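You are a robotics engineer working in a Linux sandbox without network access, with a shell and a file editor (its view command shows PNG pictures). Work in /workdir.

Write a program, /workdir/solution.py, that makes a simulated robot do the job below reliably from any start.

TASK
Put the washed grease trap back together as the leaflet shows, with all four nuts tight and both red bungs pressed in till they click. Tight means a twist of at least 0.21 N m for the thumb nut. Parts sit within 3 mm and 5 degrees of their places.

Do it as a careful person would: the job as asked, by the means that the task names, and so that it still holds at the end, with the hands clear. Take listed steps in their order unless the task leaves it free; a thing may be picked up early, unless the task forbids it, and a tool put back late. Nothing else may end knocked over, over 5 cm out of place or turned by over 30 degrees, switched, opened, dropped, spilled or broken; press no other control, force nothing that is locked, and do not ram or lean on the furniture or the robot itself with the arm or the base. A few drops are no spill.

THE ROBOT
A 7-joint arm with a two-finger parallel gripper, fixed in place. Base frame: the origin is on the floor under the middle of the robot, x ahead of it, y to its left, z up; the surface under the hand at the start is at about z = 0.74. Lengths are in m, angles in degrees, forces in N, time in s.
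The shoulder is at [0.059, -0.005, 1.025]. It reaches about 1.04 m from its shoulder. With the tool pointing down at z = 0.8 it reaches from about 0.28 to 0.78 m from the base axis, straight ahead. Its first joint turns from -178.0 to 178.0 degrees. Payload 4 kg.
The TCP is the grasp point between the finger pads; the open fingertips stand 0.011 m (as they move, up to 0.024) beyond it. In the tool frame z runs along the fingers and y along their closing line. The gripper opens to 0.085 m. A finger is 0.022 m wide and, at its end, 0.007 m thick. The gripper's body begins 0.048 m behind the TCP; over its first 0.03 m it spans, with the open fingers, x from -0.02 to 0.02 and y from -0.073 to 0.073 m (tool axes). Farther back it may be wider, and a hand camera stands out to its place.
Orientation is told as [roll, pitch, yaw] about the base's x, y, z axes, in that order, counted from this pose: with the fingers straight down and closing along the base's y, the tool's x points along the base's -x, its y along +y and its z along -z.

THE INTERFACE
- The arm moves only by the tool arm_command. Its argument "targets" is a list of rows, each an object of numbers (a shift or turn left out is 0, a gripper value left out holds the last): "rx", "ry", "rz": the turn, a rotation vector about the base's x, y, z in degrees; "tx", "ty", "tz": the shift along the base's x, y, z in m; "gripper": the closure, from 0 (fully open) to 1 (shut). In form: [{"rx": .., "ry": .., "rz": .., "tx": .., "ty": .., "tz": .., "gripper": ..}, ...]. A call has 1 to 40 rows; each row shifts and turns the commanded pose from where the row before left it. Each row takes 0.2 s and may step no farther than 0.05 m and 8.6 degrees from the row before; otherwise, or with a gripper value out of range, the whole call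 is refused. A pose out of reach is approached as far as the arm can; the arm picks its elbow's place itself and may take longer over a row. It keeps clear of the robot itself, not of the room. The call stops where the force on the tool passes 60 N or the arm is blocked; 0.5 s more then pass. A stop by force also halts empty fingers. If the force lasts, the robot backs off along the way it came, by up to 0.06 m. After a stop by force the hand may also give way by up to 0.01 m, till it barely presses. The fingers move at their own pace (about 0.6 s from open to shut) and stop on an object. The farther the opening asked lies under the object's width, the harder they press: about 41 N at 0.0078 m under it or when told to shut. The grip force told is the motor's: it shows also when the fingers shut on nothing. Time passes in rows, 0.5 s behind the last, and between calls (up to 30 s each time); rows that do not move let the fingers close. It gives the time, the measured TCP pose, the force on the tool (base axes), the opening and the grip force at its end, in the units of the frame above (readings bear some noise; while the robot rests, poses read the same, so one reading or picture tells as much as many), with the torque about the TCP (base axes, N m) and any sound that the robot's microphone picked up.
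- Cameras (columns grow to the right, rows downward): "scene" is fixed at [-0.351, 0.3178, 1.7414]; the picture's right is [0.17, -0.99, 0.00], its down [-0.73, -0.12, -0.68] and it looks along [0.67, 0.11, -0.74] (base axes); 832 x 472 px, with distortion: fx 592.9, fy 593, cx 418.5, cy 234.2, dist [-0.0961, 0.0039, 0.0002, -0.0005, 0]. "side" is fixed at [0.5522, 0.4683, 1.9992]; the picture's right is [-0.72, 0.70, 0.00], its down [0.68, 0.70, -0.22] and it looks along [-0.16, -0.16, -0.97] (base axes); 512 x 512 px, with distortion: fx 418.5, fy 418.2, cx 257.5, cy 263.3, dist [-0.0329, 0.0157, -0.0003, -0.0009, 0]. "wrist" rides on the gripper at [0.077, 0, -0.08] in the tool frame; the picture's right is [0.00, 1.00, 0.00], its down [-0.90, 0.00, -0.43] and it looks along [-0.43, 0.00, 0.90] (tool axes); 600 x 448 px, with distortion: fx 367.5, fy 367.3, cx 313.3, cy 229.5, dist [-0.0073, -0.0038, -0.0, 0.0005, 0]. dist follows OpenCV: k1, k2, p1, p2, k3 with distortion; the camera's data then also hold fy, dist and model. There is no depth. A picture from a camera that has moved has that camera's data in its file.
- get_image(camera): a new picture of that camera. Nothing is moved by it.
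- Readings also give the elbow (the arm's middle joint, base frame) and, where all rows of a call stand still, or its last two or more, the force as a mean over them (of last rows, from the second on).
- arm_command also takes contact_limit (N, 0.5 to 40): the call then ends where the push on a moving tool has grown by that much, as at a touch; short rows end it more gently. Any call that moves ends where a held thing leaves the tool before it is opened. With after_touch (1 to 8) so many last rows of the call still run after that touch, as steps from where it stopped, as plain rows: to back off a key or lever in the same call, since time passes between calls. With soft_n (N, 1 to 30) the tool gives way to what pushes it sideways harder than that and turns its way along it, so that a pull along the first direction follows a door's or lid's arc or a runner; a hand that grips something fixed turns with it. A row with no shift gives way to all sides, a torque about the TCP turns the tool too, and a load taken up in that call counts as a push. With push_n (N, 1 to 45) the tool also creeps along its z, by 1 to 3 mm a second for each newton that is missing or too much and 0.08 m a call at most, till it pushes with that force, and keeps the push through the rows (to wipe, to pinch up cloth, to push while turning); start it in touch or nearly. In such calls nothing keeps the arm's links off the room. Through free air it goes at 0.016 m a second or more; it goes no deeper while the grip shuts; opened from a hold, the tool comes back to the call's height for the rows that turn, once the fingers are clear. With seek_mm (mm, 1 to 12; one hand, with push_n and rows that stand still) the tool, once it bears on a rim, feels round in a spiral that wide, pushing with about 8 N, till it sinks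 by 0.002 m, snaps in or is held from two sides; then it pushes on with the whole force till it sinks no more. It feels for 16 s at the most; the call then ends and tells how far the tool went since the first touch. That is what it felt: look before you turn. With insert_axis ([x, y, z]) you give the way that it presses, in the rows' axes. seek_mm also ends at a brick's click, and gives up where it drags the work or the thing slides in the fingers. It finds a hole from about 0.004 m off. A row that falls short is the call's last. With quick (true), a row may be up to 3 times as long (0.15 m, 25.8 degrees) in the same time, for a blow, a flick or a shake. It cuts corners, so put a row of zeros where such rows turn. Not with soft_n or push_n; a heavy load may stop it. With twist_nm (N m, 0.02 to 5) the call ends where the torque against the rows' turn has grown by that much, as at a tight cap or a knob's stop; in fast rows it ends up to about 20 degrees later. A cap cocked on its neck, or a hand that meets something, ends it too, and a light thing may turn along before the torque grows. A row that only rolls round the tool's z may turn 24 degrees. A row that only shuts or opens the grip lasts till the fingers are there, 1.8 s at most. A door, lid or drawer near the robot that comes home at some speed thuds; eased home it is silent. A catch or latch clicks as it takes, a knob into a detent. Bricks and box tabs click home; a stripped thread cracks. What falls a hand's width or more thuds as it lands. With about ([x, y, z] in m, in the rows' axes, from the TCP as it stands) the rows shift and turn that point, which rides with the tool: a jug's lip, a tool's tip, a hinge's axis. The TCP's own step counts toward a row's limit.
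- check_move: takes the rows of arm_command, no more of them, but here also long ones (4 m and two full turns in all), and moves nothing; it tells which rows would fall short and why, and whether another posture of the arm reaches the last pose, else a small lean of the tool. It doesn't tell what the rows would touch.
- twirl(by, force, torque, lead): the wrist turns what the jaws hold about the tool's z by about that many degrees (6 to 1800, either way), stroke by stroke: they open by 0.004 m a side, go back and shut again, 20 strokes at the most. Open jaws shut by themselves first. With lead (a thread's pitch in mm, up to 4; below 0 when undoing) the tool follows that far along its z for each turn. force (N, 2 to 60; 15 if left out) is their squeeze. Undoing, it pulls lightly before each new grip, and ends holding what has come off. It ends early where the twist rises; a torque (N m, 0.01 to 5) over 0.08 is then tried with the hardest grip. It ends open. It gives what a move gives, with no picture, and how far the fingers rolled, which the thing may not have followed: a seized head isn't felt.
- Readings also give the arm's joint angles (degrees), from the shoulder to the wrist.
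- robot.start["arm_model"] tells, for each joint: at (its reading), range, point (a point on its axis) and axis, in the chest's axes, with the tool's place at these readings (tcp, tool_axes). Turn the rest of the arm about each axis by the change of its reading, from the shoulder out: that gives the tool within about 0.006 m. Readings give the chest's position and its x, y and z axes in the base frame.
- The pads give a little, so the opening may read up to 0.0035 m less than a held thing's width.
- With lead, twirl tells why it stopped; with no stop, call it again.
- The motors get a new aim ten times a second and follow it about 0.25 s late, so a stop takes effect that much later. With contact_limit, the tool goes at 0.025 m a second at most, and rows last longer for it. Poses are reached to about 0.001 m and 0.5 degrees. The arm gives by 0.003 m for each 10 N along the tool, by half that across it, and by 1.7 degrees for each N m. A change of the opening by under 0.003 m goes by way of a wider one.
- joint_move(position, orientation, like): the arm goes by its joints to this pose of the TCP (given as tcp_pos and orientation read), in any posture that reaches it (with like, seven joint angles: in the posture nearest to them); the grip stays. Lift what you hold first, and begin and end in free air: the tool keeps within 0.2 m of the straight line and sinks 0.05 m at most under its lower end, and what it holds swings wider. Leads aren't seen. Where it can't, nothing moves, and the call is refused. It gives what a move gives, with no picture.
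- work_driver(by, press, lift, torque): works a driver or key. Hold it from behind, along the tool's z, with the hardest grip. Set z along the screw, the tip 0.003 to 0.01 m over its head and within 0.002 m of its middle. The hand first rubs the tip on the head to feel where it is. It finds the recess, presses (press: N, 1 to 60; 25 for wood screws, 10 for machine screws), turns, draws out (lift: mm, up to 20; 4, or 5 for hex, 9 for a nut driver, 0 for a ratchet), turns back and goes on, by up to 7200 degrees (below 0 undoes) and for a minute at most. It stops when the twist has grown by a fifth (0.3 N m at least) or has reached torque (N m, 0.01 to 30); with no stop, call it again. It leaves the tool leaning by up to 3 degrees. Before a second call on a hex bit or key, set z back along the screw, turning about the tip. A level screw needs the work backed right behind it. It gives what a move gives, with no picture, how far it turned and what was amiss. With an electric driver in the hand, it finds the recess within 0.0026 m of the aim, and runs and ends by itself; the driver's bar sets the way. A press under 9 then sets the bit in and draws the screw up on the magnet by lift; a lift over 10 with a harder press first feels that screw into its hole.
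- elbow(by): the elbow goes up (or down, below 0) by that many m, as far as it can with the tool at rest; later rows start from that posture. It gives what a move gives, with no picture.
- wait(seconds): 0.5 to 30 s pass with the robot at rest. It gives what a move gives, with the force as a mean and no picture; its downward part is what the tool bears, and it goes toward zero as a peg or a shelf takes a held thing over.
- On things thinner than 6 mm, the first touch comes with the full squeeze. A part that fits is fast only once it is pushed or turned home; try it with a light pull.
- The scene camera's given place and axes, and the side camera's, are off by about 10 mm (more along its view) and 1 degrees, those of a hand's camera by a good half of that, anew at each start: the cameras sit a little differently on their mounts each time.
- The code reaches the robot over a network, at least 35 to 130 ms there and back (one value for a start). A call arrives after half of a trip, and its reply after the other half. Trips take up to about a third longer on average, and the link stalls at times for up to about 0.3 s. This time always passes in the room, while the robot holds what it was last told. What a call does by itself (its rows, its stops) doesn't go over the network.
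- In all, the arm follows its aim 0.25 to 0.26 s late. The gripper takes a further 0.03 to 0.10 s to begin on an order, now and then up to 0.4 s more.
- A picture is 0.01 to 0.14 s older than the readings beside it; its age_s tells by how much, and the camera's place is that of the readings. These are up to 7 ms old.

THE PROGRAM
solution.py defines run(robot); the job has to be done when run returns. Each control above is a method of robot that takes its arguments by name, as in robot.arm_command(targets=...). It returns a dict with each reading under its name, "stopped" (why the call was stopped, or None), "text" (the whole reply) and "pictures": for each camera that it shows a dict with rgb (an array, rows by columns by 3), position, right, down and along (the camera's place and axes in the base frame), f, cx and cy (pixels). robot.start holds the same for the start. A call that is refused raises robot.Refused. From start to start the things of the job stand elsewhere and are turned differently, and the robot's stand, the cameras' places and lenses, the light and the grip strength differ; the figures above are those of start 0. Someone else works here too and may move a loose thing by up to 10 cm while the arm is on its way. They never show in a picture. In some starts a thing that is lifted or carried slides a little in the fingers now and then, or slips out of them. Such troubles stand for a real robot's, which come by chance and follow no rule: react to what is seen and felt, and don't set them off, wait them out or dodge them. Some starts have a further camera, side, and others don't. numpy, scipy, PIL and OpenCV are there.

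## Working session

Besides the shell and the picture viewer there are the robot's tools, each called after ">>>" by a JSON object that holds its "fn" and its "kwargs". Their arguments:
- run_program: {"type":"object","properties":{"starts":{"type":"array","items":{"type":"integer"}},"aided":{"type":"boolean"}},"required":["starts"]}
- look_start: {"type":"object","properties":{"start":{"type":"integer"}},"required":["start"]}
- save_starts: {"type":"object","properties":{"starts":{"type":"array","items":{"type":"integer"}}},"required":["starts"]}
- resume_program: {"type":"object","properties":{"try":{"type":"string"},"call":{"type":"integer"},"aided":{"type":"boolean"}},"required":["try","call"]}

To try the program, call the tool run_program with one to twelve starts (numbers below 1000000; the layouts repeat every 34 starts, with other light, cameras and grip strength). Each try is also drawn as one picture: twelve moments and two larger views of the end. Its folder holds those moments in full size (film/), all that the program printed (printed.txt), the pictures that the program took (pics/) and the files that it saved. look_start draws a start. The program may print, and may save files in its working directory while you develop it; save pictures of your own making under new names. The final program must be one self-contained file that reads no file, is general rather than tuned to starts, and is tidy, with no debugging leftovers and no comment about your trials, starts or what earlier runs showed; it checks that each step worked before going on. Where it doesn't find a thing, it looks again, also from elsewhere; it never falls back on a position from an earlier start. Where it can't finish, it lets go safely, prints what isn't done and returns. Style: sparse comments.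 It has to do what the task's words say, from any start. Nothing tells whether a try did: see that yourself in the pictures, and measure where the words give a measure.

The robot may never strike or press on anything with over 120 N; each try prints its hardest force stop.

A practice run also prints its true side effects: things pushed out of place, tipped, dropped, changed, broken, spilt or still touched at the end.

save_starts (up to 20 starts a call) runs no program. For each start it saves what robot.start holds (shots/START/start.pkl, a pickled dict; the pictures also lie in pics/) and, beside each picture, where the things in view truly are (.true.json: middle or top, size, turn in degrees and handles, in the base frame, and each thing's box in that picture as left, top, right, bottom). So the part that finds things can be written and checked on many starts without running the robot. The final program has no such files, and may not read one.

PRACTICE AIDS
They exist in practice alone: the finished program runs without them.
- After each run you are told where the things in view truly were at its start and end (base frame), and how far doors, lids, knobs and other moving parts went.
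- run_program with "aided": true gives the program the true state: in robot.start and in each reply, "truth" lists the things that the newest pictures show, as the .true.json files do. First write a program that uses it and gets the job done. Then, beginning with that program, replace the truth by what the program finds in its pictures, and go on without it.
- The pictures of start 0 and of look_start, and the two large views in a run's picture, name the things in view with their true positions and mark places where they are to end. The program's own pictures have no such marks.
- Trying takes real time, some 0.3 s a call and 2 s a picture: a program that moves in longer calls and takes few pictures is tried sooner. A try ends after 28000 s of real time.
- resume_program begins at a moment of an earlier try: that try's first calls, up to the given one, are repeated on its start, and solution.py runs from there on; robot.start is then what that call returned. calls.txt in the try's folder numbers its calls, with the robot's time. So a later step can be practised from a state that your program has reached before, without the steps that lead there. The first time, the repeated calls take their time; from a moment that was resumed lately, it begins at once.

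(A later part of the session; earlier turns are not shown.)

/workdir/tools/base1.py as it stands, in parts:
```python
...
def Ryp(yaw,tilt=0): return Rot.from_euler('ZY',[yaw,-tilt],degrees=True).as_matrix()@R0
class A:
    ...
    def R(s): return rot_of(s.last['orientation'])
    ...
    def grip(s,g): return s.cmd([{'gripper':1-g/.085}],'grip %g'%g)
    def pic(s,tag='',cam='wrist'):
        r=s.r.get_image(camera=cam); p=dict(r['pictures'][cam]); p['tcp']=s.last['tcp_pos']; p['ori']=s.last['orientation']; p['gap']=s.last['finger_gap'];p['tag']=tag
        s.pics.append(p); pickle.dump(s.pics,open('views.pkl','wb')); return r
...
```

>>> {"fn": "resume_program", "kwargs": {"try": "008_start1", "call": 95, "aided": true}}

```text
start 1: the program ran to its end; ended at 438 s after 157 calls; force stops 0; side effects: trap nut1 is still touched; picture: runs/010_start1/film.png
truly, at the start (base frame, m): grease trap tank middle [0.562, 0.001, 0.808], turned 67.0 degrees; strainer basket middle [0.415, -0.298, 0.794], turned -4.0 degrees; slotted black baffle middle [0.545, -0.303, 0.795], turned -4.0 degrees; blue weir baffle middle [0.498, -0.3, 0.795], turned -4.0 degrees; orange outlet baffle middle [0.593, -0.306, 0.795], turned -4.0 degrees; enzyme cartridge middle [0.473, -0.535, 0.784], turned 94.0 degrees; white standpipe middle [0.415, -0.43, 0.777], turned 71.0 degrees; grey trap bell middle [0.322, -0.321, 0.777], turned -60.0 degrees; grease trap lid middle [0.619, 0.363, 0.777], turned -166.0 degrees; nylon collar middle [0.379, -0.064, 0.748], turned -38.0 degrees; nylon collar middle [0.307, -0.113, 0.748], turned 52.0 degrees; nylon collar middle [0.332, 0.08, 0.748], turned 165.0 degrees; nylon collar middle [0.372, -0.014, 0.748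], turned -127.0 degrees; thumb nut middle [0.271, -0.042, 0.747], turned 150.0 degrees; thumb nut middle [0.325, 0.038, 0.751], turned 13.0 degrees; thumb nut middle [0.282, 0.22, 0.747], turned -47.0 degrees
truly, at the end (base frame, m): grease trap tank middle [0.562, 0.001, 0.808], turned 67.0 degrees; strainer basket middle [0.415, -0.298, 0.794], turned -4.0 degrees; slotted black baffle middle [0.545, -0.303, 0.795], turned -4.0 degrees; blue weir baffle middle [0.498, -0.3, 0.795], turned -4.0 degrees; orange outlet baffle middle [0.593, -0.306, 0.795], turned -4.0 degrees; enzyme cartridge middle [0.473, -0.535, 0.784], turned 94.0 degrees; white standpipe middle [0.415, -0.43, 0.777], turned 71.0 degrees; grey trap bell middle [0.322, -0.321, 0.777], turned -60.0 degrees; grease trap lid middle [0.563, 0.002, 0.878], turned -113.0 degrees; nylon collar middle [0.379, -0.064, 0.748], turned -38.0 degrees; nylon collar middle [0.307, -0.113, 0.748], turned 52.0 degrees; nylon collar middle [0.568, 0.155, 0.864], turned 75.0 degrees; nylon collar middle [0.455, -0.109, 0.865], turned 140.0 degrees; thumb nut middle [0.271, -0.042, 0.747], turned 150.0 degrees; thumb nut middle [0.568, 0.154, 0.876], turned 110.0 degrees; thumb nut middle [0.282, 0.22, 0.747], turned -47.0 degrees
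................................................................................................................................................................................................................................................................................................................................................................................................................................................................................................................................................................................................................................................................................................................................................................................................................................................................................................................................................................................................................................................................................................................................................................................................................................................................................................................................................................................................................................................................................................................................................................................................................................................................................................................................................................................................................................................................................................................................................................................................................................................................................................................................................................................................................................................................................................................................................................................................................................................................................................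...................................................................................................
```

```bash
cd /workdir; grep -v "^go.*\[\]$\|^\.\.\.\|^\[" runs/010*/printed.txt | cut -c1-160
```

```text
grip 0.0245 272.3 [0.5682, 0.1541, 0.8964] [0.0, -0.1, -10.0] F [-0.22, -0.34, 0.21] [-0.01, -0.01, 0.0] g 0.0271 6.7 []
run -100.3 T 0.01 [0.04, 0.01, -0.01] 0.0271 [(35.0, 0.87)]  
run 170.0 T -0.01 [0.02, -0.04, -0.02] 0.0271 [(-54.0, 0.87)]  
run 80.1 T -0.03 [-0.02, -0.07, -0.01] 0.0271 [(-144.0, 0.869)]  
grip 0.038 288.5 [0.5678, 0.1543, 0.8967] [0.3, 0.0, 80.2] F [-0.12, 0.02, 0.19] [-0.01, 0.0, 0.0] g 0.0377 0.0 []
back -9.8 T -0.01 [0.01, -0.02, -0.01] 0.0377 [(-144.0, 0.869)]  
grip 0.0245 299.0 [0.5688, 0.1541, 0.8972] [0.0, 0.0, -10.0] F [-0.13, -0.46, 0.34] [0.02, -0.04, -0.01] g 0.0272 8.1 []
light -19.9 T -0.01 [-0.04, 0.0, 0.01] 0.0272 [(-154.0, 0.869)]  
light -29.8 T -0.02 [-0.04, -0.04, 0.02] 0.0272 [(-164.0, 0.869)]  
light -39.9 T 0.00 [-0.01, -0.02, 0.04] 0.0272 [(-174.0, 0.869)]  
light -50.0 T 0.01 [0.02, -0.02, 0.02] 0.0272 [(176.0, 0.869)]  
light -60.0 T -0.01 [-0.01, -0.02, 0.01] 0.0272 [(166.0, 0.869)]  
light -70.1 T -0.00 [-0.01, -0.02, 0.02] 0.0272 [(155.0, 0.869)]  
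light -79.9 T -0.01 [-0.03, -0.01, 0.0] 0.0272 [(146.0, 0.869)]  
light -90.0 T 0.03 [0.02, 0.03, 0.04] 0.0272 [(136.0, 0.869)]  
grip 0 326.4 [0.5678, 0.1535, 0.897] [-0.1, 0.0, -90.1] F [-2.48, -1.56, 0.64] [-0.02, -0.07, 0.04] g 0.0272 25.9 []
fine -91.9 T 0.03 [0.03, 0.01, 0.04] 0.0272 [(134.0, 0.869)]  
fine -94.1 T 0.05 [0.07, 0.03, 0.06] 0.0272 [(131.0, 0.869)]  
fine -95.6 T 0.08 [0.13, 0.1, 0.02] 0.0272 [(130.0, 0.869)]  
fine -97.8 T 0.07 [0.12, 0.06, 0.04] 0.0272 [(128.0, 0.869)]  
fine -99.5 T 0.06 [0.11, 0.08, -0.01] 0.0272 [(126.0, 0.869)]  
fine -101.6 T 0.06 [0.06, 0.08, 0.03] 0.0272 [(124.0, 0.869)]  
fine -103.4 T 0.12 [0.15, 0.11, 0.09] 0.0272 [(123.0, 0.869)]  
fine -105.5 T 0.09 [0.15, 0.11, 0.01] 0.0272 [(120.0, 0.869)]  
fine -107.4 T 0.13 [0.17, 0.13, 0.1] 0.0272 [(119.0, 0.869)]  
fine -109.4 T 0.14 [0.2, 0.13, 0.08] 0.0272 [(117.0, 0.869)]  
fine -111.4 T 0.15 [0.23, 0.09, 0.12] 0.0272 [(115.0, 0.869)]  
fine -113.3 T 0.16 [0.22, 0.14, 0.11] 0.0272 [(114.0, 0.869)]  
fine -115.2 T 0.15 [0.24, 0.16, 0.06] 0.0272 [(112.0, 0.869)]  
fine -117.3 T 0.18 [0.32, 0.12, 0.1] 0.0272 [(111.0, 0.869)]  
fine -119.5 T 0.19 [0.28, 0.18, 0.11] 0.0275 [(110.0, 0.869)]  
fine -121.3 T 0.16 [0.24, 0.12, 0.13] 0.0275 [(110.0, 0.869)]  
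fine -123.5 T 0.20 [0.23, 0.23, 0.13] 0.0275 [(110.0, 0.869)]  
fine -125.3 T 0.12 [0.22, 0.08, 0.07] 0.0275 [(109.0, 0.869)]  
fine -127.5 T 0.16 [0.24, 0.18, 0.05] 0.028 [(109.0, 0.869)]  
fine -129.5 T 0.17 [0.23, 0.14, 0.14] 0.028 [(109.0, 0.869)]  
fine -131.5 T 0.11 [0.15, 0.12, 0.06] 0.028 [(109.0, 0.869)]  
fine -133.5 T 0.13 [0.17, 0.09, 0.12] 0.028 [(109.0, 0.869)]  
fine -135.6 T 0.08 [0.08, 0.13, 0.02] 0.028 [(109.0, 0.869)]  
fine -137.7 T 0.03 [0.09, 0.01, -0.01] 0.0278 [(109.0, 0.869)]  
grip 0.038 402.8 [0.5686, 0.1546, 0.897] [-0.1, 0.0, -137.9] F [-0.02, -0.2, -0.41] [0.01, -0.01, -0.03] g 0.0381 0.0 []
open -136.9 T 0.02 [0.04, 0.01, 0.01] 0.0381 [(109.0, 0.869)]  
grip 0 407.0 [0.5685, 0.1546, 0.8972] [-0.1, 0.0, -136.9] F [-0.27, -0.04, 0.0] [0.0, 0.01, -0.03] g 0.0276 27.0 []
undo -135.3 T -0.13 [-0.19, -0.14, -0.07] 0.0279 [(109.0, 0.869)]  
undo -133.4 T -0.14 [-0.23, -0.12, -0.06] 0.0279 [(109.0, 0.869)]  
undo -131.4 T -0.10 [-0.19, -0.05, -0.07] 0.0279 [(110.0, 0.869)]  
undo -129.3 T -0.09 [-0.14, -0.06, -0.06] 0.0279 [(110.0, 0.869)]  
undo -127.3 T -0.09 [-0.14, -0.07, -0.07] 0.0279 [(110.0, 0.869)]  
undo -125.2 T -0.02 [-0.08, 0.01, 0.02] 0.0279 [(110.0, 0.869)]  
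undo -123.0 T -0.04 [-0.08, -0.05, 0.0] 0.0279 [(110.0, 0.869)]  
undo -121.2 T 0.03 [-0.04, 0.06, 0.08] 0.0279 [(110.0, 0.869)]  
undo -119.1 T 0.07 [-0.02, 0.12, 0.12] 0.0279 [(110.0, 0.869)]  
undo -117.2 T -0.01 [-0.07, 0.03, 0.01] 0.0272 [(110.0, 0.869)]  
```

```bash
cd /workdir
cat > src/a_core.py <<'E'
"""Reassembles the grease trap in the leaflet's order, guided by the hand camera and by touch."""
import itertools

import cv2
import numpy as np
from scipy.spatial.transform import Rotation

MM = 0.001
X, Y, Z = np.eye(3)
TABLE = 0.74
FINGERS_DOWN = np.diag([-1.0, 1.0, -1.0, 1.0])


class Failed(Exception):
    """A step did not work out."""


# ---------------------------------------------------------------- poses (4 x 4, metres, degrees)

def shift(offset):
    pose = np.eye(4)
    pose[:3, 3] = offset
    return pose


def turn(vector):
    pose = np.eye(4)
    pose[:3, :3] = cv2.Rodrigues(np.radians(np.asarray(vector, float)))[0]
    return pose


def stand(x, y, z, yaw=0.0):
    return shift((x, y, z)) @ turn(Z * yaw)


def swing(point, vector):
    return shift(point) @ turn(vector) @ shift(-np.asarray(point))


def inverse(pose):
    back = np.eye(4)
    back[:3, :3] = pose[:3, :3].T
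    back[:3, 3] = -pose[:3, 3] @ pose[:3, :3]
    return back


def apply(pose, points):
    return np.asarray(points) @ pose[:3, :3].T + pose[:3, 3]


def turn_between(a, b):
    return Rotation.from_matrix(b[:3, :3] @ a[:3, :3].T).as_rotvec(degrees=True)


def heading(vector):
    return np.degrees(np.arctan2(vector[1], vector[0]))


def slant(pose):
    return np.degrees(np.arccos(np.clip(pose[2, 2], -1, 1)))


def wrap(angle, period=360):
    return (angle + period / 2) % period - period / 2


def norm(vectors):
    return np.linalg.norm(vectors, axis=-1)


def unit(vectors):
    return vectors / (norm(vectors)[..., None] + 1e-12)


def tool_axes(yaw, tilt=0.0, roll=0.0):
    """Tool orientation whose camera looks toward yaw; a negative tilt raises the camera."""
    return turn(Z * yaw) @ turn(X * roll) @ turn(-Y * tilt) @ FINGERS_DOWN


E
cat tools/base1.py > solution.py; cat >> solution.py <<'E'
def run(robot):
    a=A(robot)
    pts=[]
    for c,p in robot.start['pictures'].items():
        if c!='scene': continue
        im=p['rgb'].astype(float)+4
        m=(im[...,1]/np.maximum(im[...,0],im[...,2])>1.15)&(im[...,1]>45)
        v,u=np.nonzero(cv2.erode(m.astype(np.uint8),np.ones((3,3))))
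        r=np.outer((u-p['cx'])/p['f'],p['right'])+np.outer((v-p['cy'])/p['f'],p['down'])+p['along']
        q=p['position']+r*((.744-p['position'][2])/r[:,2:]); pts.append(q[np.hypot(q[:,0],q[:,1])<1.1])
    q=np.vstack(pts); az=np.degrees(np.arctan2(q[:,1],q[:,0]-.06)); az0=np.mean(np.percentile(az,[3,97]))
    cur=np.degrees(np.arctan2(a.p[1],a.p[0]-.06)); j7=a.last['joint angles'][6]
    st=dict(yaw=cur+180+j7); st['yaw']=360*round(st['yaw']/360)
    def go(p,yaw,t=0):
        p0=a.p;y0=st['yaw'];n=int(abs(yaw-y0)//150)+1
        for i in range(1,n+1): a.go(p0+(np.array(p)-p0)*i/n,Ryp(y0+(yaw-y0)*i/n,t),rest=3*(i==n))
        st['yaw']=yaw
    seq=[(-30,60),(0,60),(30,60),(30,300),(0,300),(-30,300)]
    if j7>0: seq=seq[::-1]
    for d,psi in seq:
        z=np.radians(az0+d); go([.06+.42*np.cos(z),.42*np.sin(z),1.19],az0+d+psi); r=a.pic('survey'); a.pics[-1]['truth']=r['truth']
    t=[t for v in a.pics for t in v['truth'] if 'tank' in t['name']][0]; c=np.array(t['centre']);c[2]=.857
    az=np.degrees(np.arctan2(c[1],c[0]-.06))
    for psi,tl in [(320,10),(215,-40),(180,-45),(145,-40),(40,10)][::-1 if j7>0 else 1]:
        for k in range(8):
            tt=tl+np.sign(tl)*4*k;R=Ryp(az+psi,tt);p=c-R@np.array([-0.36,0,0.933])*.33-R@np.array([.077,0,-.081])
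            if np.linalg.norm(p-.31*R[:,2]-[.06,0,1.025])<.71: break
        p[2]=max(p[2],1.03)
        go(p,az+psi,tt); r=a.pic('cal'); a.pics[-1]['truth']=r['truth']
    pickle.dump(a.pics,open('views.pkl','wb'))
    print('.'*2600)
E
```

```text
(no output)
```

>>> {"fn": "run_program", "kwargs": {"starts": [0,2,4,5,8,11,13,18,22,24,26,29], "aided": true}}

```text
start 0: the program ran to its end; ended at 40 s after 24 calls; force stops 0; side effects: none; picture: runs/011_start0/film.png
truly, at the start (base frame, m): grease trap tank middle [0.516, 0.389, 0.808], turned 129.0 degrees; strainer basket middle [0.585, 0.015, 0.794], turned 135.0 degrees; slotted black baffle middle [0.685, 0.145, 0.795], turned 45.0 degrees; blue weir baffle middle [0.652, 0.112, 0.795], turned 45.0 degrees; orange outlet baffle middle [0.719, 0.179, 0.795], turned 45.0 degrees; enzyme cartridge middle [0.518, 0.058, 0.788], turned -142.0 degrees; white standpipe middle [0.492, -0.056, 0.773], turned 73.0 degrees; grey trap bell middle [0.718, -0.169, 0.773], turned 116.0 degrees; grease trap lid middle [0.215, 0.685, 0.777], turned 140.0 degrees; nylon collar middle [0.44, 0.289, 0.744], turned 118.0 degrees; nylon collar middle [0.463, 0.206, 0.744], turned -54.0 degrees; nylon collar middle [0.448, 0.167, 0.748], turned -90.0 degrees; nylon collar middle [0.409, 0.03, 0.744], turned 65.0 degrees; thumb nut middle [0.199, 0.351, 0.747], turned 134.0 degrees; thumb nut middle [0.435, 0.097, 0.751], turned 171.0 degrees; thumb nut middle [0.318, 0.135, 0.747], turned -3.0 degrees
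truly, at the end (base frame, m): grease trap tank middle [0.516, 0.389, 0.808], turned 129.0 degrees; strainer basket middle [0.585, 0.015, 0.794], turned 135.0 degrees; slotted black baffle middle [0.685, 0.145, 0.795], turned 45.0 degrees; blue weir baffle middle [0.652, 0.112, 0.795], turned 45.0 degrees; orange outlet baffle middle [0.719, 0.179, 0.795], turned 45.0 degrees; enzyme cartridge middle [0.518, 0.058, 0.788], turned -142.0 degrees; white standpipe middle [0.492, -0.056, 0.773], turned 73.0 degrees; grey trap bell middle [0.718, -0.169, 0.773], turned 116.0 degrees; grease trap lid middle [0.215, 0.685, 0.777], turned 140.0 degrees; nylon collar middle [0.44, 0.289, 0.744], turned 118.0 degrees; nylon collar middle [0.463, 0.206, 0.744], turned -54.0 degrees; nylon collar middle [0.448, 0.167, 0.748], turned -90.0 degrees; nylon collar middle [0.409, 0.03, 0.744], turned 65.0 degrees; thumb nut middle [0.199, 0.351, 0.747], turned 134.0 degrees; thumb nut middle [0.435, 0.097, 0.751], turned 171.0 degrees; thumb nut middle [0.318, 0.135, 0.747], turned -3.0 degrees
.....................................................................................................................................................................................................................................................................................................................................................................................................................................................................................................................................................................................................................................................................................................................................................................................................................................................................................................................................................................................................................................................................................................................................................................................................................................................................................................................................................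..............................................................................................................................................................................................................................................................................................................................................................................................................................................................................................................................................................................................................................................................................................................................................................................................................................................................................................................................................................................................................................................................................................................................................................................................................................................

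start 2: the program ran to its end; ended at 38 s after 24 calls; force stops 0; side effects: none; picture: runs/011_start2/film.png
truly, at the start (base frame, m): grease trap tank middle [0.498, 0.511, 0.808], turned 152.0 degrees; strainer basket middle [0.607, 0.078, 0.794], turned -43.0 degrees; slotted black baffle middle [0.65, 0.251, 0.795], turned 45.0 degrees; blue weir baffle middle [0.617, 0.218, 0.795], turned 45.0 degrees; orange outlet baffle middle [0.684, 0.285, 0.795], turned 45.0 degrees; enzyme cartridge middle [0.727, 0.384, 0.784], turned 109.0 degrees; white standpipe middle [0.482, 0.1, 0.777], turned -96.0 degrees; grey trap bell middle [0.895, 0.239, 0.773], turned -133.0 degrees; grease trap lid middle [0.176, 0.774, 0.777], turned -178.0 degrees; nylon collar middle [0.238, 0.441, 0.748], turned -31.0 degrees; nylon collar middle [0.375, 0.153, 0.744], turned -99.0 degrees; nylon collar middle [0.134, 0.397, 0.744], turned -62.0 degrees; nylon collar middle [0.197, 0.322, 0.744], turned 57.0 degrees; thumb nut middle [0.297, 0.36, 0.751], turned -112.0 degrees; thumb nut middle [0.331, 0.414, 0.751], turned 126.0 degrees; thumb nut middle [0.41, 0.335, 0.751], turned 20.0 degrees
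truly, at the end (base frame, m): grease trap tank middle [0.498, 0.511, 0.808], turned 152.0 degrees; strainer basket middle [0.607, 0.078, 0.794], turned -43.0 degrees; slotted black baffle middle [0.65, 0.251, 0.795], turned 45.0 degrees; blue weir baffle middle [0.617, 0.218, 0.795], turned 45.0 degrees; orange outlet baffle middle [0.684, 0.285, 0.795], turned 45.0 degrees; enzyme cartridge middle [0.727, 0.384, 0.784], turned 109.0 degrees; white standpipe middle [0.482, 0.1, 0.777], turned -96.0 degrees; grey trap bell middle [0.895, 0.239, 0.773], turned -133.0 degrees; grease trap lid middle [0.176, 0.774, 0.777], turned -178.0 degrees; nylon collar middle [0.238, 0.441, 0.748], turned -31.0 degrees; nylon collar middle [0.375, 0.153, 0.744], turned -99.0 degrees; nylon collar middle [0.134, 0.397, 0.744], turned -62.0 degrees; nylon collar middle [0.197, 0.322, 0.744], turned 57.0 degrees; thumb nut middle [0.297, 0.36, 0.751], turned -112.0 degrees; thumb nut middle [0.331, 0.414, 0.751], turned 126.0 degrees; thumb nut middle [0.41, 0.335, 0.751], turned 20.0 degrees
.......................................................................................................................................................................................................................................................................................................................................................................................................................................................................................................................................................................................................................................................................................................................................................................................................................................................................................................................................................................................................................................................................................................................................................................................................................................................................................................................................................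............................................................................................................................................................................................................................................................................................................................................................................................................................................................................................................................................................................................................................................................................................................................................................................................................................................................................................................................................................................................................................................................................................................................................................................................................................................

start 4: the program ran to its end; ended at 38 s after 24 calls; force stops 0; side effects: none; picture: runs/011_start4/film.png
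truly, at the start (base frame, m): grease trap tank middle [0.444, 0.492, 0.808], turned 72.0 degrees; strainer basket middle [0.489, 0.157, 0.794], turned 45.0 degrees; slotted black baffle middle [0.579, 0.251, 0.795], turned 45.0 degrees; blue weir baffle middle [0.546, 0.218, 0.795], turned 45.0 degrees; orange outlet baffle middle [0.613, 0.285, 0.795], turned 45.0 degrees; enzyme cartridge middle [0.702, 0.173, 0.788], turned 8.0 degrees; white standpipe middle [0.723, 0.093, 0.773], turned 92.0 degrees; grey trap bell middle [0.47, 0.054, 0.777], turned 130.0 degrees; grease trap lid middle [0.141, 0.703, 0.777], turned -14.0 degrees; nylon collar middle [0.212, 0.393, 0.748], turned -117.0 degrees; nylon collar middle [0.212, 0.499, 0.744], turned -44.0 degrees; nylon collar middle [0.183, 0.346, 0.748], turned -127.0 degrees; nylon collar middle [0.416, 0.017, 0.744], turned -50.0 degrees; thumb nut middle [0.31, 0.3, 0.751], turned 150.0 degrees; thumb nut middle [0.294, 0.151, 0.747], turned -60.0 degrees; thumb nut middle [0.099, 0.353, 0.747], turned 146.0 degrees
truly, at the end (base frame, m): grease trap tank middle [0.444, 0.492, 0.808], turned 72.0 degrees; strainer basket middle [0.489, 0.157, 0.794], turned 45.0 degrees; slotted black baffle middle [0.579, 0.251, 0.795], turned 45.0 degrees; blue weir baffle middle [0.546, 0.218, 0.795], turned 45.0 degrees; orange outlet baffle middle [0.613, 0.285, 0.795], turned 45.0 degrees; enzyme cartridge middle [0.702, 0.173, 0.788], turned 8.0 degrees; white standpipe middle [0.723, 0.093, 0.773], turned 92.0 degrees; grey trap bell middle [0.47, 0.054, 0.777], turned 130.0 degrees; grease trap lid middle [0.141, 0.703, 0.777], turned -14.0 degrees; nylon collar middle [0.212, 0.393, 0.748], turned -117.0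 degrees; nylon collar middle [0.212, 0.499, 0.744], turned -44.0 degrees; nylon collar middle [0.183, 0.346, 0.748], turned -127.0 degrees; nylon collar middle [0.416, 0.017, 0.744], turned -50.0 degrees; thumb nut middle [0.31, 0.3, 0.751], turned 150.0 degrees; thumb nut middle [0.294, 0.151, 0.747], turned -60.0 degrees; thumb nut middle [0.099, 0.353, 0.747], turned 146.0 degrees
............................................................................................................................................................................................................................................................................................................................................................................................................................................................................................................................................................................................................................................................................................................................................................................................................................................................................................................................................................................................................................................................................................................................................................................................................................................................................................................................................................................................................................................................................................................................................................................................................................................................................................................................................................................................................................................................................................................................................................................................................................................................................................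.......................................................................................................................................................................................................................................................................................................................................................................................................................................................................................................

start 5: the program ran to its end; ended at 40 s after 24 calls; force stops 0; side effects: none; picture: runs/011_start5/film.png
truly, at the start (base frame, m): grease trap tank middle [0.504, 0.47, 0.808], turned -44.0 degrees; strainer basket middle [0.66, 0.15, 0.794], turned -128.0 degrees; slotted black baffle middle [0.721, 0.251, 0.795], turned 45.0 degrees; blue weir baffle middle [0.687, 0.218, 0.795], turned 45.0 degrees; orange outlet baffle middle [0.755, 0.285, 0.795], turned 45.0 degrees; enzyme cartridge middle [0.842, 0.197, 0.788], turned -148.0 degrees; white standpipe middle [0.891, 0.117, 0.773], turned -86.0 degrees; grey trap bell middle [0.721, -0.02, 0.773], turned -41.0 degrees; grease trap lid middle [0.154, 0.713, 0.776], turned -31.0 degrees; nylon collar middle [0.282, 0.395, 0.748], turned 160.0 degrees; nylon collar middle [0.497, 0.289, 0.748], turned -7.0 degrees; nylon collar middle [0.25, 0.432, 0.748], turned 139.0 degrees; nylon collar middle [0.383, 0.209, 0.744], turned 172.0 degrees; thumb nut middle [0.302, 0.455, 0.751], turned -157.0 degrees; thumb nut middle [0.444, 0.35, 0.751], turned -50.0 degrees; thumb nut middle [0.643, 0.508, 0.747], turned 24.0 degrees
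truly, at the end (base frame, m): grease trap tank middle [0.504, 0.47, 0.808], turned -44.0 degrees; strainer basket middle [0.66, 0.15, 0.794], turned -128.0 degrees; slotted black baffle middle [0.721, 0.251, 0.795], turned 45.0 degrees; blue weir baffle middle [0.687, 0.218, 0.795], turned 45.0 degrees; orange outlet baffle middle [0.755, 0.285, 0.795], turned 45.0 degrees; enzyme cartridge middle [0.842, 0.197, 0.788], turned -148.0 degrees; white standpipe middle [0.891, 0.117, 0.773], turned -86.0 degrees; grey trap bell middle [0.721, -0.02, 0.773], turned -41.0 degrees; grease trap lid middle [0.154, 0.713, 0.776], turned -31.0 degrees; nylon collar middle [0.282, 0.395, 0.748], turned 160.0 degrees; nylon collar middle [0.497, 0.289, 0.748], turned -7.0 degrees; nylon collar middle [0.25, 0.432, 0.748], turned 139.0 degrees; nylon collar middle [0.383, 0.209, 0.744], turned 172.0 degrees; thumb nut middle [0.302, 0.455, 0.751], turned -157.0 degrees; thumb nut middle [0.444, 0.35, 0.751], turned -50.0 degrees; thumb nut middle [0.643, 0.508, 0.747], turned 24.0 degrees
.......................................................................................................................................................................................................................................................................................................................................................................................................................................................................................................................................................................................................................................................................................................................................................................................................................................................................................................................................................................................................................................................................................................................................................................................................................................................................................................................................................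............................................................................................................................................................................................................................................................................................................................................................................................................................................................................................................................................................................................................................................................................................................................................................................................................................................................................................................................................................................................................................................................................................................................................................................................................................................

start 8: the program ran to its end; ended at 38 s after 24 calls; force stops 0; side effects: none; picture: runs/011_start8/film.png
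truly, at the start (base frame, m): grease trap tank middle [0.699, -0.037, 0.808], turned -103.0 degrees; strainer basket middle [0.557, -0.335, 0.794], turned 0.0 degrees; slotted black baffle middle [0.687, -0.332, 0.795], turned 0.0 degrees; blue weir baffle middle [0.64, -0.332, 0.795], turned 0.0 degrees; orange outlet baffle middle [0.735, -0.332, 0.795], turned 0.0 degrees; enzyme cartridge middle [0.557, -0.456, 0.788], turned -144.0 degrees; white standpipe middle [0.487, -0.354, 0.777], turned -125.0 degrees; grey trap bell middle [0.677, -0.546, 0.773], turned 83.0 degrees; grease trap lid middle [0.627, 0.4, 0.776], turned -20.0 degrees; nylon collar middle [0.407, -0.071, 0.744], turned 41.0 degrees; nylon collar middle [0.458, -0.11, 0.748], turned 28.0 degrees; nylon collar middle [0.534, 0.057, 0.748], turned 76.0 degrees; nylon collar middle [0.398, -0.277, 0.744], turned 28.0 degrees; thumb nut middle [0.526, 0.013, 0.751], turned -90.0 degrees; thumb nut middle [0.526, -0.047, 0.751], turned -90.0 degrees; thumb nut middle [0.41, -0.117, 0.747], turned -156.0 degrees
truly, at the end (base frame, m): grease trap tank middle [0.699, -0.037, 0.808], turned -103.0 degrees; strainer basket middle [0.557, -0.335, 0.794], turned 0.0 degrees; slotted black baffle middle [0.687, -0.332, 0.795], turned 0.0 degrees; blue weir baffle middle [0.64, -0.332, 0.795], turned 0.0 degrees; orange outlet baffle middle [0.735, -0.332, 0.795], turned 0.0 degrees; enzyme cartridge middle [0.557, -0.456, 0.788], turned -144.0 degrees; white standpipe middle [0.487, -0.354, 0.777], turned -125.0 degrees; grey trap bell middle [0.677, -0.546, 0.773], turned 83.0 degrees; grease trap lid middle [0.627, 0.4, 0.776], turned -20.0 degrees; nylon collar middle [0.407, -0.071, 0.744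], turned 41.0 degrees; nylon collar middle [0.458, -0.11, 0.748], turned 28.0 degrees; nylon collar middle [0.534, 0.057, 0.748], turned 76.0 degrees; nylon collar middle [0.398, -0.277, 0.744], turned 28.0 degrees; thumb nut middle [0.526, 0.013, 0.751], turned -90.0 degrees; thumb nut middle [0.526, -0.047, 0.751], turned -90.0 degrees; thumb nut middle [0.41, -0.117, 0.747], turned -156.0 degrees
............................................................................................................................................................................................................................................................................................................................................................................................................................................................................................................................................................................................................................................................................................................................................................................................................................................................................................................................................................................................................................................................................................................................................................................................................................................................................................................................................................................................................................................................................................................................................................................................................................................................................................................................................................................................................................................................................................................................................................................................................................................................................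.......................................................................................................................................................................................................................................................................................................................................................................................................................................................................................................................

start 11: the program ran to its end; ended at 36 s after 24 calls; force stops 0; side effects: none; picture: runs/011_start11/film.png
truly, at the start (base frame, m): grease trap tank middle [0.301, -0.435, 0.808], turned -135.0 degrees; strainer basket middle [0.016, -0.56, 0.794], turned -45.0 degrees; slotted black baffle middle [0.11, -0.65, 0.795], turned -45.0 degrees; blue weir baffle middle [0.076, -0.617, 0.795], turned -45.0 degrees; orange outlet baffle middle [0.144, -0.684, 0.795], turned -45.0 degrees; enzyme cartridge middle [-0.095, -0.726, 0.784], turned -28.0 degrees; white standpipe middle [0.282, -0.632, 0.773], turned -124.0 degrees; grey trap bell middle [-0.078, -0.541, 0.777], turned -40.0 degrees; grease trap lid middle [0.656, -0.162, 0.777], turned 134.0 degrees; nylon collar middle [0.152, -0.268, 0.748], turned -35.0 degrees; nylon collar middle [0.069, -0.403, 0.748], turned -51.0 degrees; nylon collar middle [0.235, -0.133, 0.744], turned 5.0 degrees; nylon collar middle [0.129, -0.235, 0.744], turned -163.0 degrees; thumb nut middle [0.212, -0.25, 0.751], turned 145.0 degrees; thumb nut middle [0.233, -0.313, 0.751], turned -91.0 degrees; thumb nut middle [0.349, -0.551, 0.747], turned 136.0 degrees
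truly, at the end (base frame, m): grease trap tank middle [0.301, -0.435, 0.808], turned -135.0 degrees; strainer basket middle [0.016, -0.56, 0.794], turned -45.0 degrees; slotted black baffle middle [0.11, -0.65, 0.795], turned -45.0 degrees; blue weir baffle middle [0.076, -0.617, 0.795], turned -45.0 degrees; orange outlet baffle middle [0.144, -0.684, 0.795], turned -45.0 degrees; enzyme cartridge middle [-0.095, -0.726, 0.784], turned -28.0 degrees; white standpipe middle [0.282, -0.632, 0.773], turned -124.0 degrees; grey trap bell middle [-0.078, -0.541, 0.777], turned -40.0 degrees; grease trap lid middle [0.656, -0.162, 0.777], turned 134.0 degrees; nylon collar middle [0.152, -0.268, 0.748], turned -35.0 degrees; nylon collar middle [0.069, -0.403, 0.748], turned -51.0 degrees; nylon collar middle [0.235, -0.133, 0.744], turned 5.0 degrees; nylon collar middle [0.129, -0.235, 0.744], turned -163.0 degrees; thumb nut middle [0.212, -0.25, 0.751], turned 145.0 degrees; thumb nut middle [0.233, -0.313, 0.751], turned -91.0 degrees; thumb nut middle [0.349, -0.551, 0.747], turned 136.0 degrees
.................................................................................................................................................................................................................................................................................................................................................................................................................................................................................................................................................................................................................................................................................................................................................................................................................................................................................................................................................................................................................................................................................................................................................................................................................................................................................................................................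..................................................................................................................................................................................................................................................................................................................................................................................................................................................................................................................................................................................................................................................................................................................................................................................................................................................................................................................................................................................................................................................................................................................................................................................................................................................................

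start 13: the program ran to its end; ended at 39 s after 24 calls; force stops 0; side effects: none; picture: runs/011_start13/film.png
truly, at the start (base frame, m): grease trap tank middle [0.507, 0.493, 0.808], turned 57.0 degrees; strainer basket middle [0.595, 0.121, 0.794], turned 45.0 degrees; slotted black baffle middle [0.685, 0.216, 0.795], turned 45.0 degrees; blue weir baffle middle [0.652, 0.182, 0.795], turned 45.0 degrees; orange outlet baffle middle [0.719, 0.25, 0.795], turned 45.0 degrees; enzyme cartridge middle [0.653, 0.362, 0.784], turned -73.0 degrees; white standpipe middle [0.57, 0.024, 0.777], turned -65.0 degrees; grey trap bell middle [0.854, 0.078, 0.773], turned -39.0 degrees; grease trap lid middle [0.31, 0.654, 0.777], turned -129.0 degrees; nylon collar middle [0.393, 0.286, 0.748], turned -85.0 degrees; nylon collar middle [0.361, 0.254, 0.748], turned 30.0 degrees; nylon collar middle [0.328, 0.305, 0.748], turned -96.0 degrees; nylon collar middle [0.397, 0.226, 0.748], turned 16.0 degrees; thumb nut middle [0.383, 0.126, 0.747], turned 150.0 degrees; thumb nut middle [0.33, 0.358, 0.751], turned 134.0 degrees; thumb nut middle [0.287, 0.393, 0.751], turned 3.0 degrees
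truly, at the end (base frame, m): grease trap tank middle [0.507, 0.493, 0.808], turned 57.0 degrees; strainer basket middle [0.595, 0.121, 0.794], turned 45.0 degrees; slotted black baffle middle [0.685, 0.216, 0.795], turned 45.0 degrees; blue weir baffle middle [0.652, 0.182, 0.795], turned 45.0 degrees; orange outlet baffle middle [0.719, 0.25, 0.795], turned 45.0 degrees; enzyme cartridge middle [0.653, 0.362, 0.784], turned -73.0 degrees; white standpipe middle [0.57, 0.024, 0.777], turned -65.0 degrees; grey trap bell middle [0.854, 0.078, 0.773], turned -39.0 degrees; grease trap lid middle [0.31, 0.654, 0.777], turned -129.0 degrees; nylon collar middle [0.393, 0.286, 0.748], turned -85.0 degrees; nylon collar middle [0.361, 0.254, 0.748], turned 30.0 degrees; nylon collar middle [0.328, 0.305, 0.748], turned -96.0 degrees; nylon collar middle [0.397, 0.226, 0.748], turned 16.0 degrees; thumb nut middle [0.383, 0.126, 0.747], turned 150.0 degrees; thumb nut middle [0.33, 0.358, 0.751], turned 134.0 degrees; thumb nut middle [0.287, 0.393, 0.751], turned 3.0 degrees
............................................................................................................................................................................................................................................................................................................................................................................................................................................................................................................................................................................................................................................................................................................................................................................................................................................................................................................................................................................................................................................................................................................................................................................................................................................................................................................................................................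.......................................................................................................................................................................................................................................................................................................................................................................................................................................................................................................................................................................................................................................................................................................................................................................................................................................................................................................................................................................................................................................................................................................................................................................................................................................

start 18: the program ran to its end; ended at 39 s after 24 calls; force stops 0; side effects: none; picture: runs/011_start18/film.png
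truly, at the start (base frame, m): grease trap tank middle [0.503, 0.479, 0.808], turned 50.0 degrees; strainer basket middle [0.565, 0.147, 0.794], turned 117.0 degrees; slotted black baffle middle [0.705, 0.253, 0.795], turned 36.0 degrees; blue weir baffle middle [0.667, 0.225, 0.795], turned 36.0 degrees; orange outlet baffle middle [0.744, 0.281, 0.795], turned 36.0 degrees; enzyme cartridge middle [0.834, 0.18, 0.788], turned 154.0 degrees; white standpipe middle [0.694, -0.044, 0.773], turned -45.0 degrees; grey trap bell middle [0.697, 0.09, 0.777], turned -166.0 degrees; grease trap lid middle [0.258, 0.735, 0.777], turned 33.0 degrees; nylon collar middle [0.38, 0.577, 0.744], turned -154.0 degrees; nylon collar middle [0.355, 0.54, 0.744], turned 2.0 degrees; nylon collar middle [0.337, 0.166, 0.744], turned 125.0 degrees; nylon collar middle [0.383, 0.209, 0.748], turned -81.0 degrees; thumb nut middle [0.285, 0.517, 0.747], turned 176.0 degrees; thumb nut middle [0.337, 0.235, 0.751], turned -13.0 degrees; thumb nut middle [0.546, 0.337, 0.747], turned 141.0 degrees
truly, at the end (base frame, m): grease trap tank middle [0.503, 0.479, 0.808], turned 50.0 degrees; strainer basket middle [0.565, 0.147, 0.794], turned 117.0 degrees; slotted black baffle middle [0.705, 0.253, 0.795], turned 36.0 degrees; blue weir baffle middle [0.667, 0.225, 0.795], turned 36.0 degrees; orange outlet baffle middle [0.744, 0.281, 0.795], turned 36.0 degrees; enzyme cartridge middle [0.834, 0.18, 0.788], turned 154.0 degrees; white standpipe middle [0.694, -0.044, 0.773], turned -45.0 degrees; grey trap bell middle [0.697, 0.09, 0.777], turned -166.0 degrees; grease trap lid middle [0.258, 0.735, 0.777], turned 33.0 degrees; nylon collar middle [0.38, 0.577, 0.744], turned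 -154.0 degrees; nylon collar middle [0.355, 0.54, 0.744], turned 2.0 degrees; nylon collar middle [0.337, 0.166, 0.744], turned 125.0 degrees; nylon collar middle [0.383, 0.209, 0.748], turned -81.0 degrees; thumb nut middle [0.285, 0.517, 0.747], turned 176.0 degrees; thumb nut middle [0.337, 0.235, 0.751], turned -13.0 degrees; thumb nut middle [0.546, 0.337, 0.747], turned 141.0 degrees
......................................................................................................................................................................................................................................................................................................................................................................................................................................................................................................................................................................................................................................................................................................................................................................................................................................................................................................................................................................................................................................................................................................................................................................................................................................................................................................................................................................................................................................................................................................................................................................................................................................................................................................................................................................................................................................................................................................................................................................................................................................................................................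.............................................................................................................................................................................................................................................................................................................................................................................................................................................................................................................

start 22: the program ran to its end; ended at 41 s after 24 calls; force stops 0; side effects: none; picture: runs/011_start22/film.png
truly, at the start (base frame, m): grease trap tank middle [0.479, 0.536, 0.808], turned -123.0 degrees; strainer basket middle [0.528, 0.154, 0.794], turned -74.0 degrees; slotted black baffle middle [0.65, 0.251, 0.795], turned 45.0 degrees; blue weir baffle middle [0.617, 0.218, 0.795], turned 45.0 degrees; orange outlet baffle middle [0.684, 0.285, 0.795], turned 45.0 degrees; enzyme cartridge middle [0.734, 0.045, 0.784], turned 152.0 degrees; white standpipe middle [0.621, 0.057, 0.777], turned -34.0 degrees; grey trap bell middle [0.621, -0.058, 0.773], turned 80.0 degrees; grease trap lid middle [0.124, 0.703, 0.776], turned 110.0 degrees; nylon collar middle [0.337, 0.32, 0.748], turned 61.0 degrees; nylon collar middle [0.413, 0.246, 0.748], turned 105.0 degrees; nylon collar middle [0.297, 0.284, 0.748], turned 104.0 degrees; nylon collar middle [0.448, 0.307, 0.744], turned 54.0 degrees; thumb nut middle [0.506, 0.297, 0.747], turned 152.0 degrees; thumb nut middle [0.516, 0.355, 0.747], turned 35.0 degrees; thumb nut middle [0.378, 0.293, 0.751], turned -45.0 degrees
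truly, at the end (base frame, m): grease trap tank middle [0.479, 0.536, 0.808], turned -123.0 degrees; strainer basket middle [0.528, 0.154, 0.794], turned -74.0 degrees; slotted black baffle middle [0.65, 0.251, 0.795], turned 45.0 degrees; blue weir baffle middle [0.617, 0.218, 0.795], turned 45.0 degrees; orange outlet baffle middle [0.684, 0.285, 0.795], turned 45.0 degrees; enzyme cartridge middle [0.734, 0.045, 0.784], turned 152.0 degrees; white standpipe middle [0.621, 0.057, 0.777], turned -34.0 degrees; grey trap bell middle [0.621, -0.058, 0.773], turned 80.0 degrees; grease trap lid middle [0.124, 0.703, 0.776], turned 110.0 degrees; nylon collar middle [0.337, 0.32, 0.748], turned 61.0 degrees; nylon collar middle [0.413, 0.246, 0.748], turned 105.0 degrees; nylon collar middle [0.297, 0.284, 0.748], turned 104.0 degrees; nylon collar middle [0.448, 0.307, 0.744], turned 54.0 degrees; thumb nut middle [0.506, 0.297, 0.747], turned 152.0 degrees; thumb nut middle [0.516, 0.355, 0.747], turned 35.0 degrees; thumb nut middle [0.378, 0.293, 0.751], turned -45.0 degrees
.......................................................................................................................................................................................................................................................................................................................................................................................................................................................................................................................................................................................................................................................................................................................................................................................................................................................................................................................................................................................................................................................................................................................................................................................................................................................................................................................................................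............................................................................................................................................................................................................................................................................................................................................................................................................................................................................................................................................................................................................................................................................................................................................................................................................................................................................................................................................................................................................................................................................................................................................................................................................................................

start 24: the program ran to its end; ended at 41 s after 24 calls; force stops 0; side effects: none; picture: runs/011_start24/film.png
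truly, at the start (base frame, m): grease trap tank middle [0.463, 0.469, 0.808], turned -144.0 degrees; strainer basket middle [0.633, 0.096, 0.794], turned 46.0 degrees; slotted black baffle middle [0.721, 0.192, 0.795], turned 46.0 degrees; blue weir baffle middle [0.688, 0.158, 0.795], turned 46.0 degrees; orange outlet baffle middle [0.755, 0.226, 0.795], turned 46.0 degrees; enzyme cartridge middle [0.556, 0.054, 0.788], turned -73.0 degrees; white standpipe middle [0.777, -0.007, 0.773], turned 158.0 degrees; grey trap bell middle [0.658, -0.047, 0.777], turned 30.0 degrees; grease trap lid middle [0.134, 0.61, 0.777], turned 37.0 degrees; nylon collar middle [0.151, 0.35, 0.748], turned 14.0 degrees; nylon collar middle [0.257, 0.384, 0.748], turned 62.0 degrees; nylon collar middle [0.48, 0.266, 0.744], turned -163.0 degrees; nylon collar middle [0.268, 0.158, 0.744], turned -101.0 degrees; thumb nut middle [0.419, 0.045, 0.747], turned -178.0 degrees; thumb nut middle [0.194, 0.256, 0.747], turned 24.0 degrees; thumb nut middle [0.231, 0.206, 0.747], turned 33.0 degrees
truly, at the end (base frame, m): grease trap tank middle [0.463, 0.469, 0.808], turned -144.0 degrees; strainer basket middle [0.633, 0.096, 0.794], turned 46.0 degrees; slotted black baffle middle [0.721, 0.192, 0.795], turned 46.0 degrees; blue weir baffle middle [0.688, 0.158, 0.795], turned 46.0 degrees; orange outlet baffle middle [0.755, 0.226, 0.795], turned 46.0 degrees; enzyme cartridge middle [0.556, 0.054, 0.788], turned -73.0 degrees; white standpipe middle [0.777, -0.007, 0.773], turned 158.0 degrees; grey trap bell middle [0.658, -0.047, 0.777], turned 30.0 degrees; grease trap lid middle [0.134, 0.61, 0.777], turned 37.0 degrees; nylon collar middle [0.151, 0.35, 0.748], turned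 14.0 degrees; nylon collar middle [0.257, 0.384, 0.748], turned 62.0 degrees; nylon collar middle [0.48, 0.266, 0.744], turned -163.0 degrees; nylon collar middle [0.268, 0.158, 0.744], turned -101.0 degrees; thumb nut middle [0.419, 0.045, 0.747], turned -178.0 degrees; thumb nut middle [0.194, 0.256, 0.747], turned 24.0 degrees; thumb nut middle [0.231, 0.206, 0.747], turned 33.0 degrees
......................................................................................................................................................................................................................................................................................................................................................................................................................................................................................................................................................................................................................................................................................................................................................................................................................................................................................................................................................................................................................................................................................................................................................................................................................................................................................................................................................................................................................................................................................................................................................................................................................................................................................................................................................................................................................................................................................................................................................................................................................................................................................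.............................................................................................................................................................................................................................................................................................................................................................................................................................................................................................................

start 26: the program ran to its end; ended at 40 s after 24 calls; force stops 0; side effects: none; picture: runs/011_start26/film.png
truly, at the start (base frame, m): grease trap tank middle [0.767, -0.004, 0.808], turned -134.0 degrees; strainer basket middle [0.557, -0.285, 0.794], turned 0.0 degrees; slotted black baffle middle [0.687, -0.282, 0.795], turned 0.0 degrees; blue weir baffle middle [0.64, -0.282, 0.795], turned 0.0 degrees; orange outlet baffle middle [0.735, -0.282, 0.795], turned 0.0 degrees; enzyme cartridge middle [0.414, -0.36, 0.784], turned -97.0 degrees; white standpipe middle [0.536, -0.466, 0.773], turned 27.0 degrees; grey trap bell middle [0.466, -0.279, 0.777], turned -174.0 degrees; grease trap lid middle [0.639, 0.426, 0.777], turned 143.0 degrees; nylon collar middle [0.408, 0.148, 0.744], turned 143.0 degrees; nylon collar middle [0.535, 0.053, 0.748], turned 172.0 degrees; nylon collar middle [0.411, 0.054, 0.744], turned -172.0 degrees; nylon collar middle [0.486, -0.077, 0.748], turned -137.0 degrees; thumb nut middle [0.467, 0.132, 0.751], turned -66.0 degrees; thumb nut middle [0.488, 0.02, 0.751], turned 168.0 degrees; thumb nut middle [0.411, -0.02, 0.747], turned -98.0 degrees
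truly, at the end (base frame, m): grease trap tank middle [0.767, -0.004, 0.808], turned -134.0 degrees; strainer basket middle [0.557, -0.285, 0.794], turned 0.0 degrees; slotted black baffle middle [0.687, -0.282, 0.795], turned 0.0 degrees; blue weir baffle middle [0.64, -0.282, 0.795], turned 0.0 degrees; orange outlet baffle middle [0.735, -0.282, 0.795], turned 0.0 degrees; enzyme cartridge middle [0.414, -0.36, 0.784], turned -97.0 degrees; white standpipe middle [0.536, -0.466, 0.773], turned 27.0 degrees; grey trap bell middle [0.466, -0.279, 0.777], turned -174.0 degrees; grease trap lid middle [0.639, 0.426, 0.777], turned 143.0 degrees; nylon collar middle [0.408, 0.148, 0.744], turned 143.0 degrees; nylon collar middle [0.535, 0.053, 0.748], turned 172.0 degrees; nylon collar middle [0.411, 0.054, 0.744], turned -172.0 degrees; nylon collar middle [0.486, -0.077, 0.748], turned -137.0 degrees; thumb nut middle [0.467, 0.132, 0.751], turned -66.0 degrees; thumb nut middle [0.488, 0.02, 0.751], turned 168.0 degrees; thumb nut middle [0.411, -0.02, 0.747], turned -98.0 degrees
...............................................................................................................................................................................................................................................................................................................................................................................................................................................................................................................................................................................................................................................................................................................................................................................................................................................................................................................................................................................................................................................................................................................................................................................................................................................................................................................................................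....................................................................................................................................................................................................................................................................................................................................................................................................................................................................................................................................................................................................................................................................................................................................................................................................................................................................................................................................................................................................................................................................................................................................................................................................................................................

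start 29: the program ran to its end; ended at 38 s after 24 calls; force stops 0; side effects: none; picture: runs/011_start29/film.png
truly, at the start (base frame, m): grease trap tank middle [0.741, -0.049, 0.808], turned 119.0 degrees; strainer basket middle [0.507, -0.335, 0.794], turned 0.0 degrees; slotted black baffle middle [0.637, -0.332, 0.795], turned 0.0 degrees; blue weir baffle middle [0.59, -0.332, 0.795], turned 0.0 degrees; orange outlet baffle middle [0.685, -0.332, 0.795], turned 0.0 degrees; enzyme cartridge middle [0.416, -0.292, 0.788], turned 116.0 degrees; white standpipe middle [0.773, -0.454, 0.773], turned 44.0 degrees; grey trap bell middle [0.551, -0.576, 0.773], turned -49.0 degrees; grease trap lid middle [0.57, 0.403, 0.776], turned 109.0 degrees; nylon collar middle [0.375, -0.059, 0.744], turned 67.0 degrees; nylon collar middle [0.495, -0.088, 0.748], turned -22.0 degrees; nylon collar middle [0.486, 0.111, 0.748], turned -136.0 degrees; nylon collar middle [0.421, -0.097, 0.748], turned -90.0 degrees; thumb nut middle [0.48, 0.028, 0.751], turned -33.0 degrees; thumb nut middle [0.475, -0.05, 0.751], turned -90.0 degrees; thumb nut middle [0.542, -0.119, 0.747], turned 152.0 degrees
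truly, at the end (base frame, m): grease trap tank middle [0.741, -0.049, 0.808], turned 119.0 degrees; strainer basket middle [0.507, -0.335, 0.794], turned 0.0 degrees; slotted black baffle middle [0.637, -0.332, 0.795], turned 0.0 degrees; blue weir baffle middle [0.59, -0.332, 0.795], turned 0.0 degrees; orange outlet baffle middle [0.685, -0.332, 0.795], turned 0.0 degrees; enzyme cartridge middle [0.416, -0.292, 0.788], turned 116.0 degrees; white standpipe middle [0.773, -0.454, 0.773], turned 44.0 degrees; grey trap bell middle [0.551, -0.576, 0.773], turned -49.0 degrees; grease trap lid middle [0.57, 0.403, 0.776], turned 109.0 degrees; nylon collar middle [0.375, -0.059, 0.744], turned 67.0 degrees; nylon collar middle [0.495, -0.088, 0.748], turned -22.0 degrees; nylon collar middle [0.486, 0.111, 0.748], turned -136.0 degrees; nylon collar middle [0.421, -0.097, 0.748], turned -90.0 degrees; thumb nut middle [0.48, 0.028, 0.751], turned -33.0 degrees; thumb nut middle [0.475, -0.05, 0.751], turned -90.0 degrees; thumb nut middle [0.542, -0.119, 0.747], turned 152.0 degrees
................................................................................................................................................................................................................................................................................................................................................................................................................................................................................................................................................................................................................................................................................................................................................................................................................................................................................................................................................................................................................................................................................................................................................................................................................................................................................................................................................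...................................................................................................................................................................................................................................................................................................................................................................................................................................................................................................................................................................................................................................................................................................................................................................................................................................................................................................................................................................................................................................................................................................................................................................................................................................................
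```

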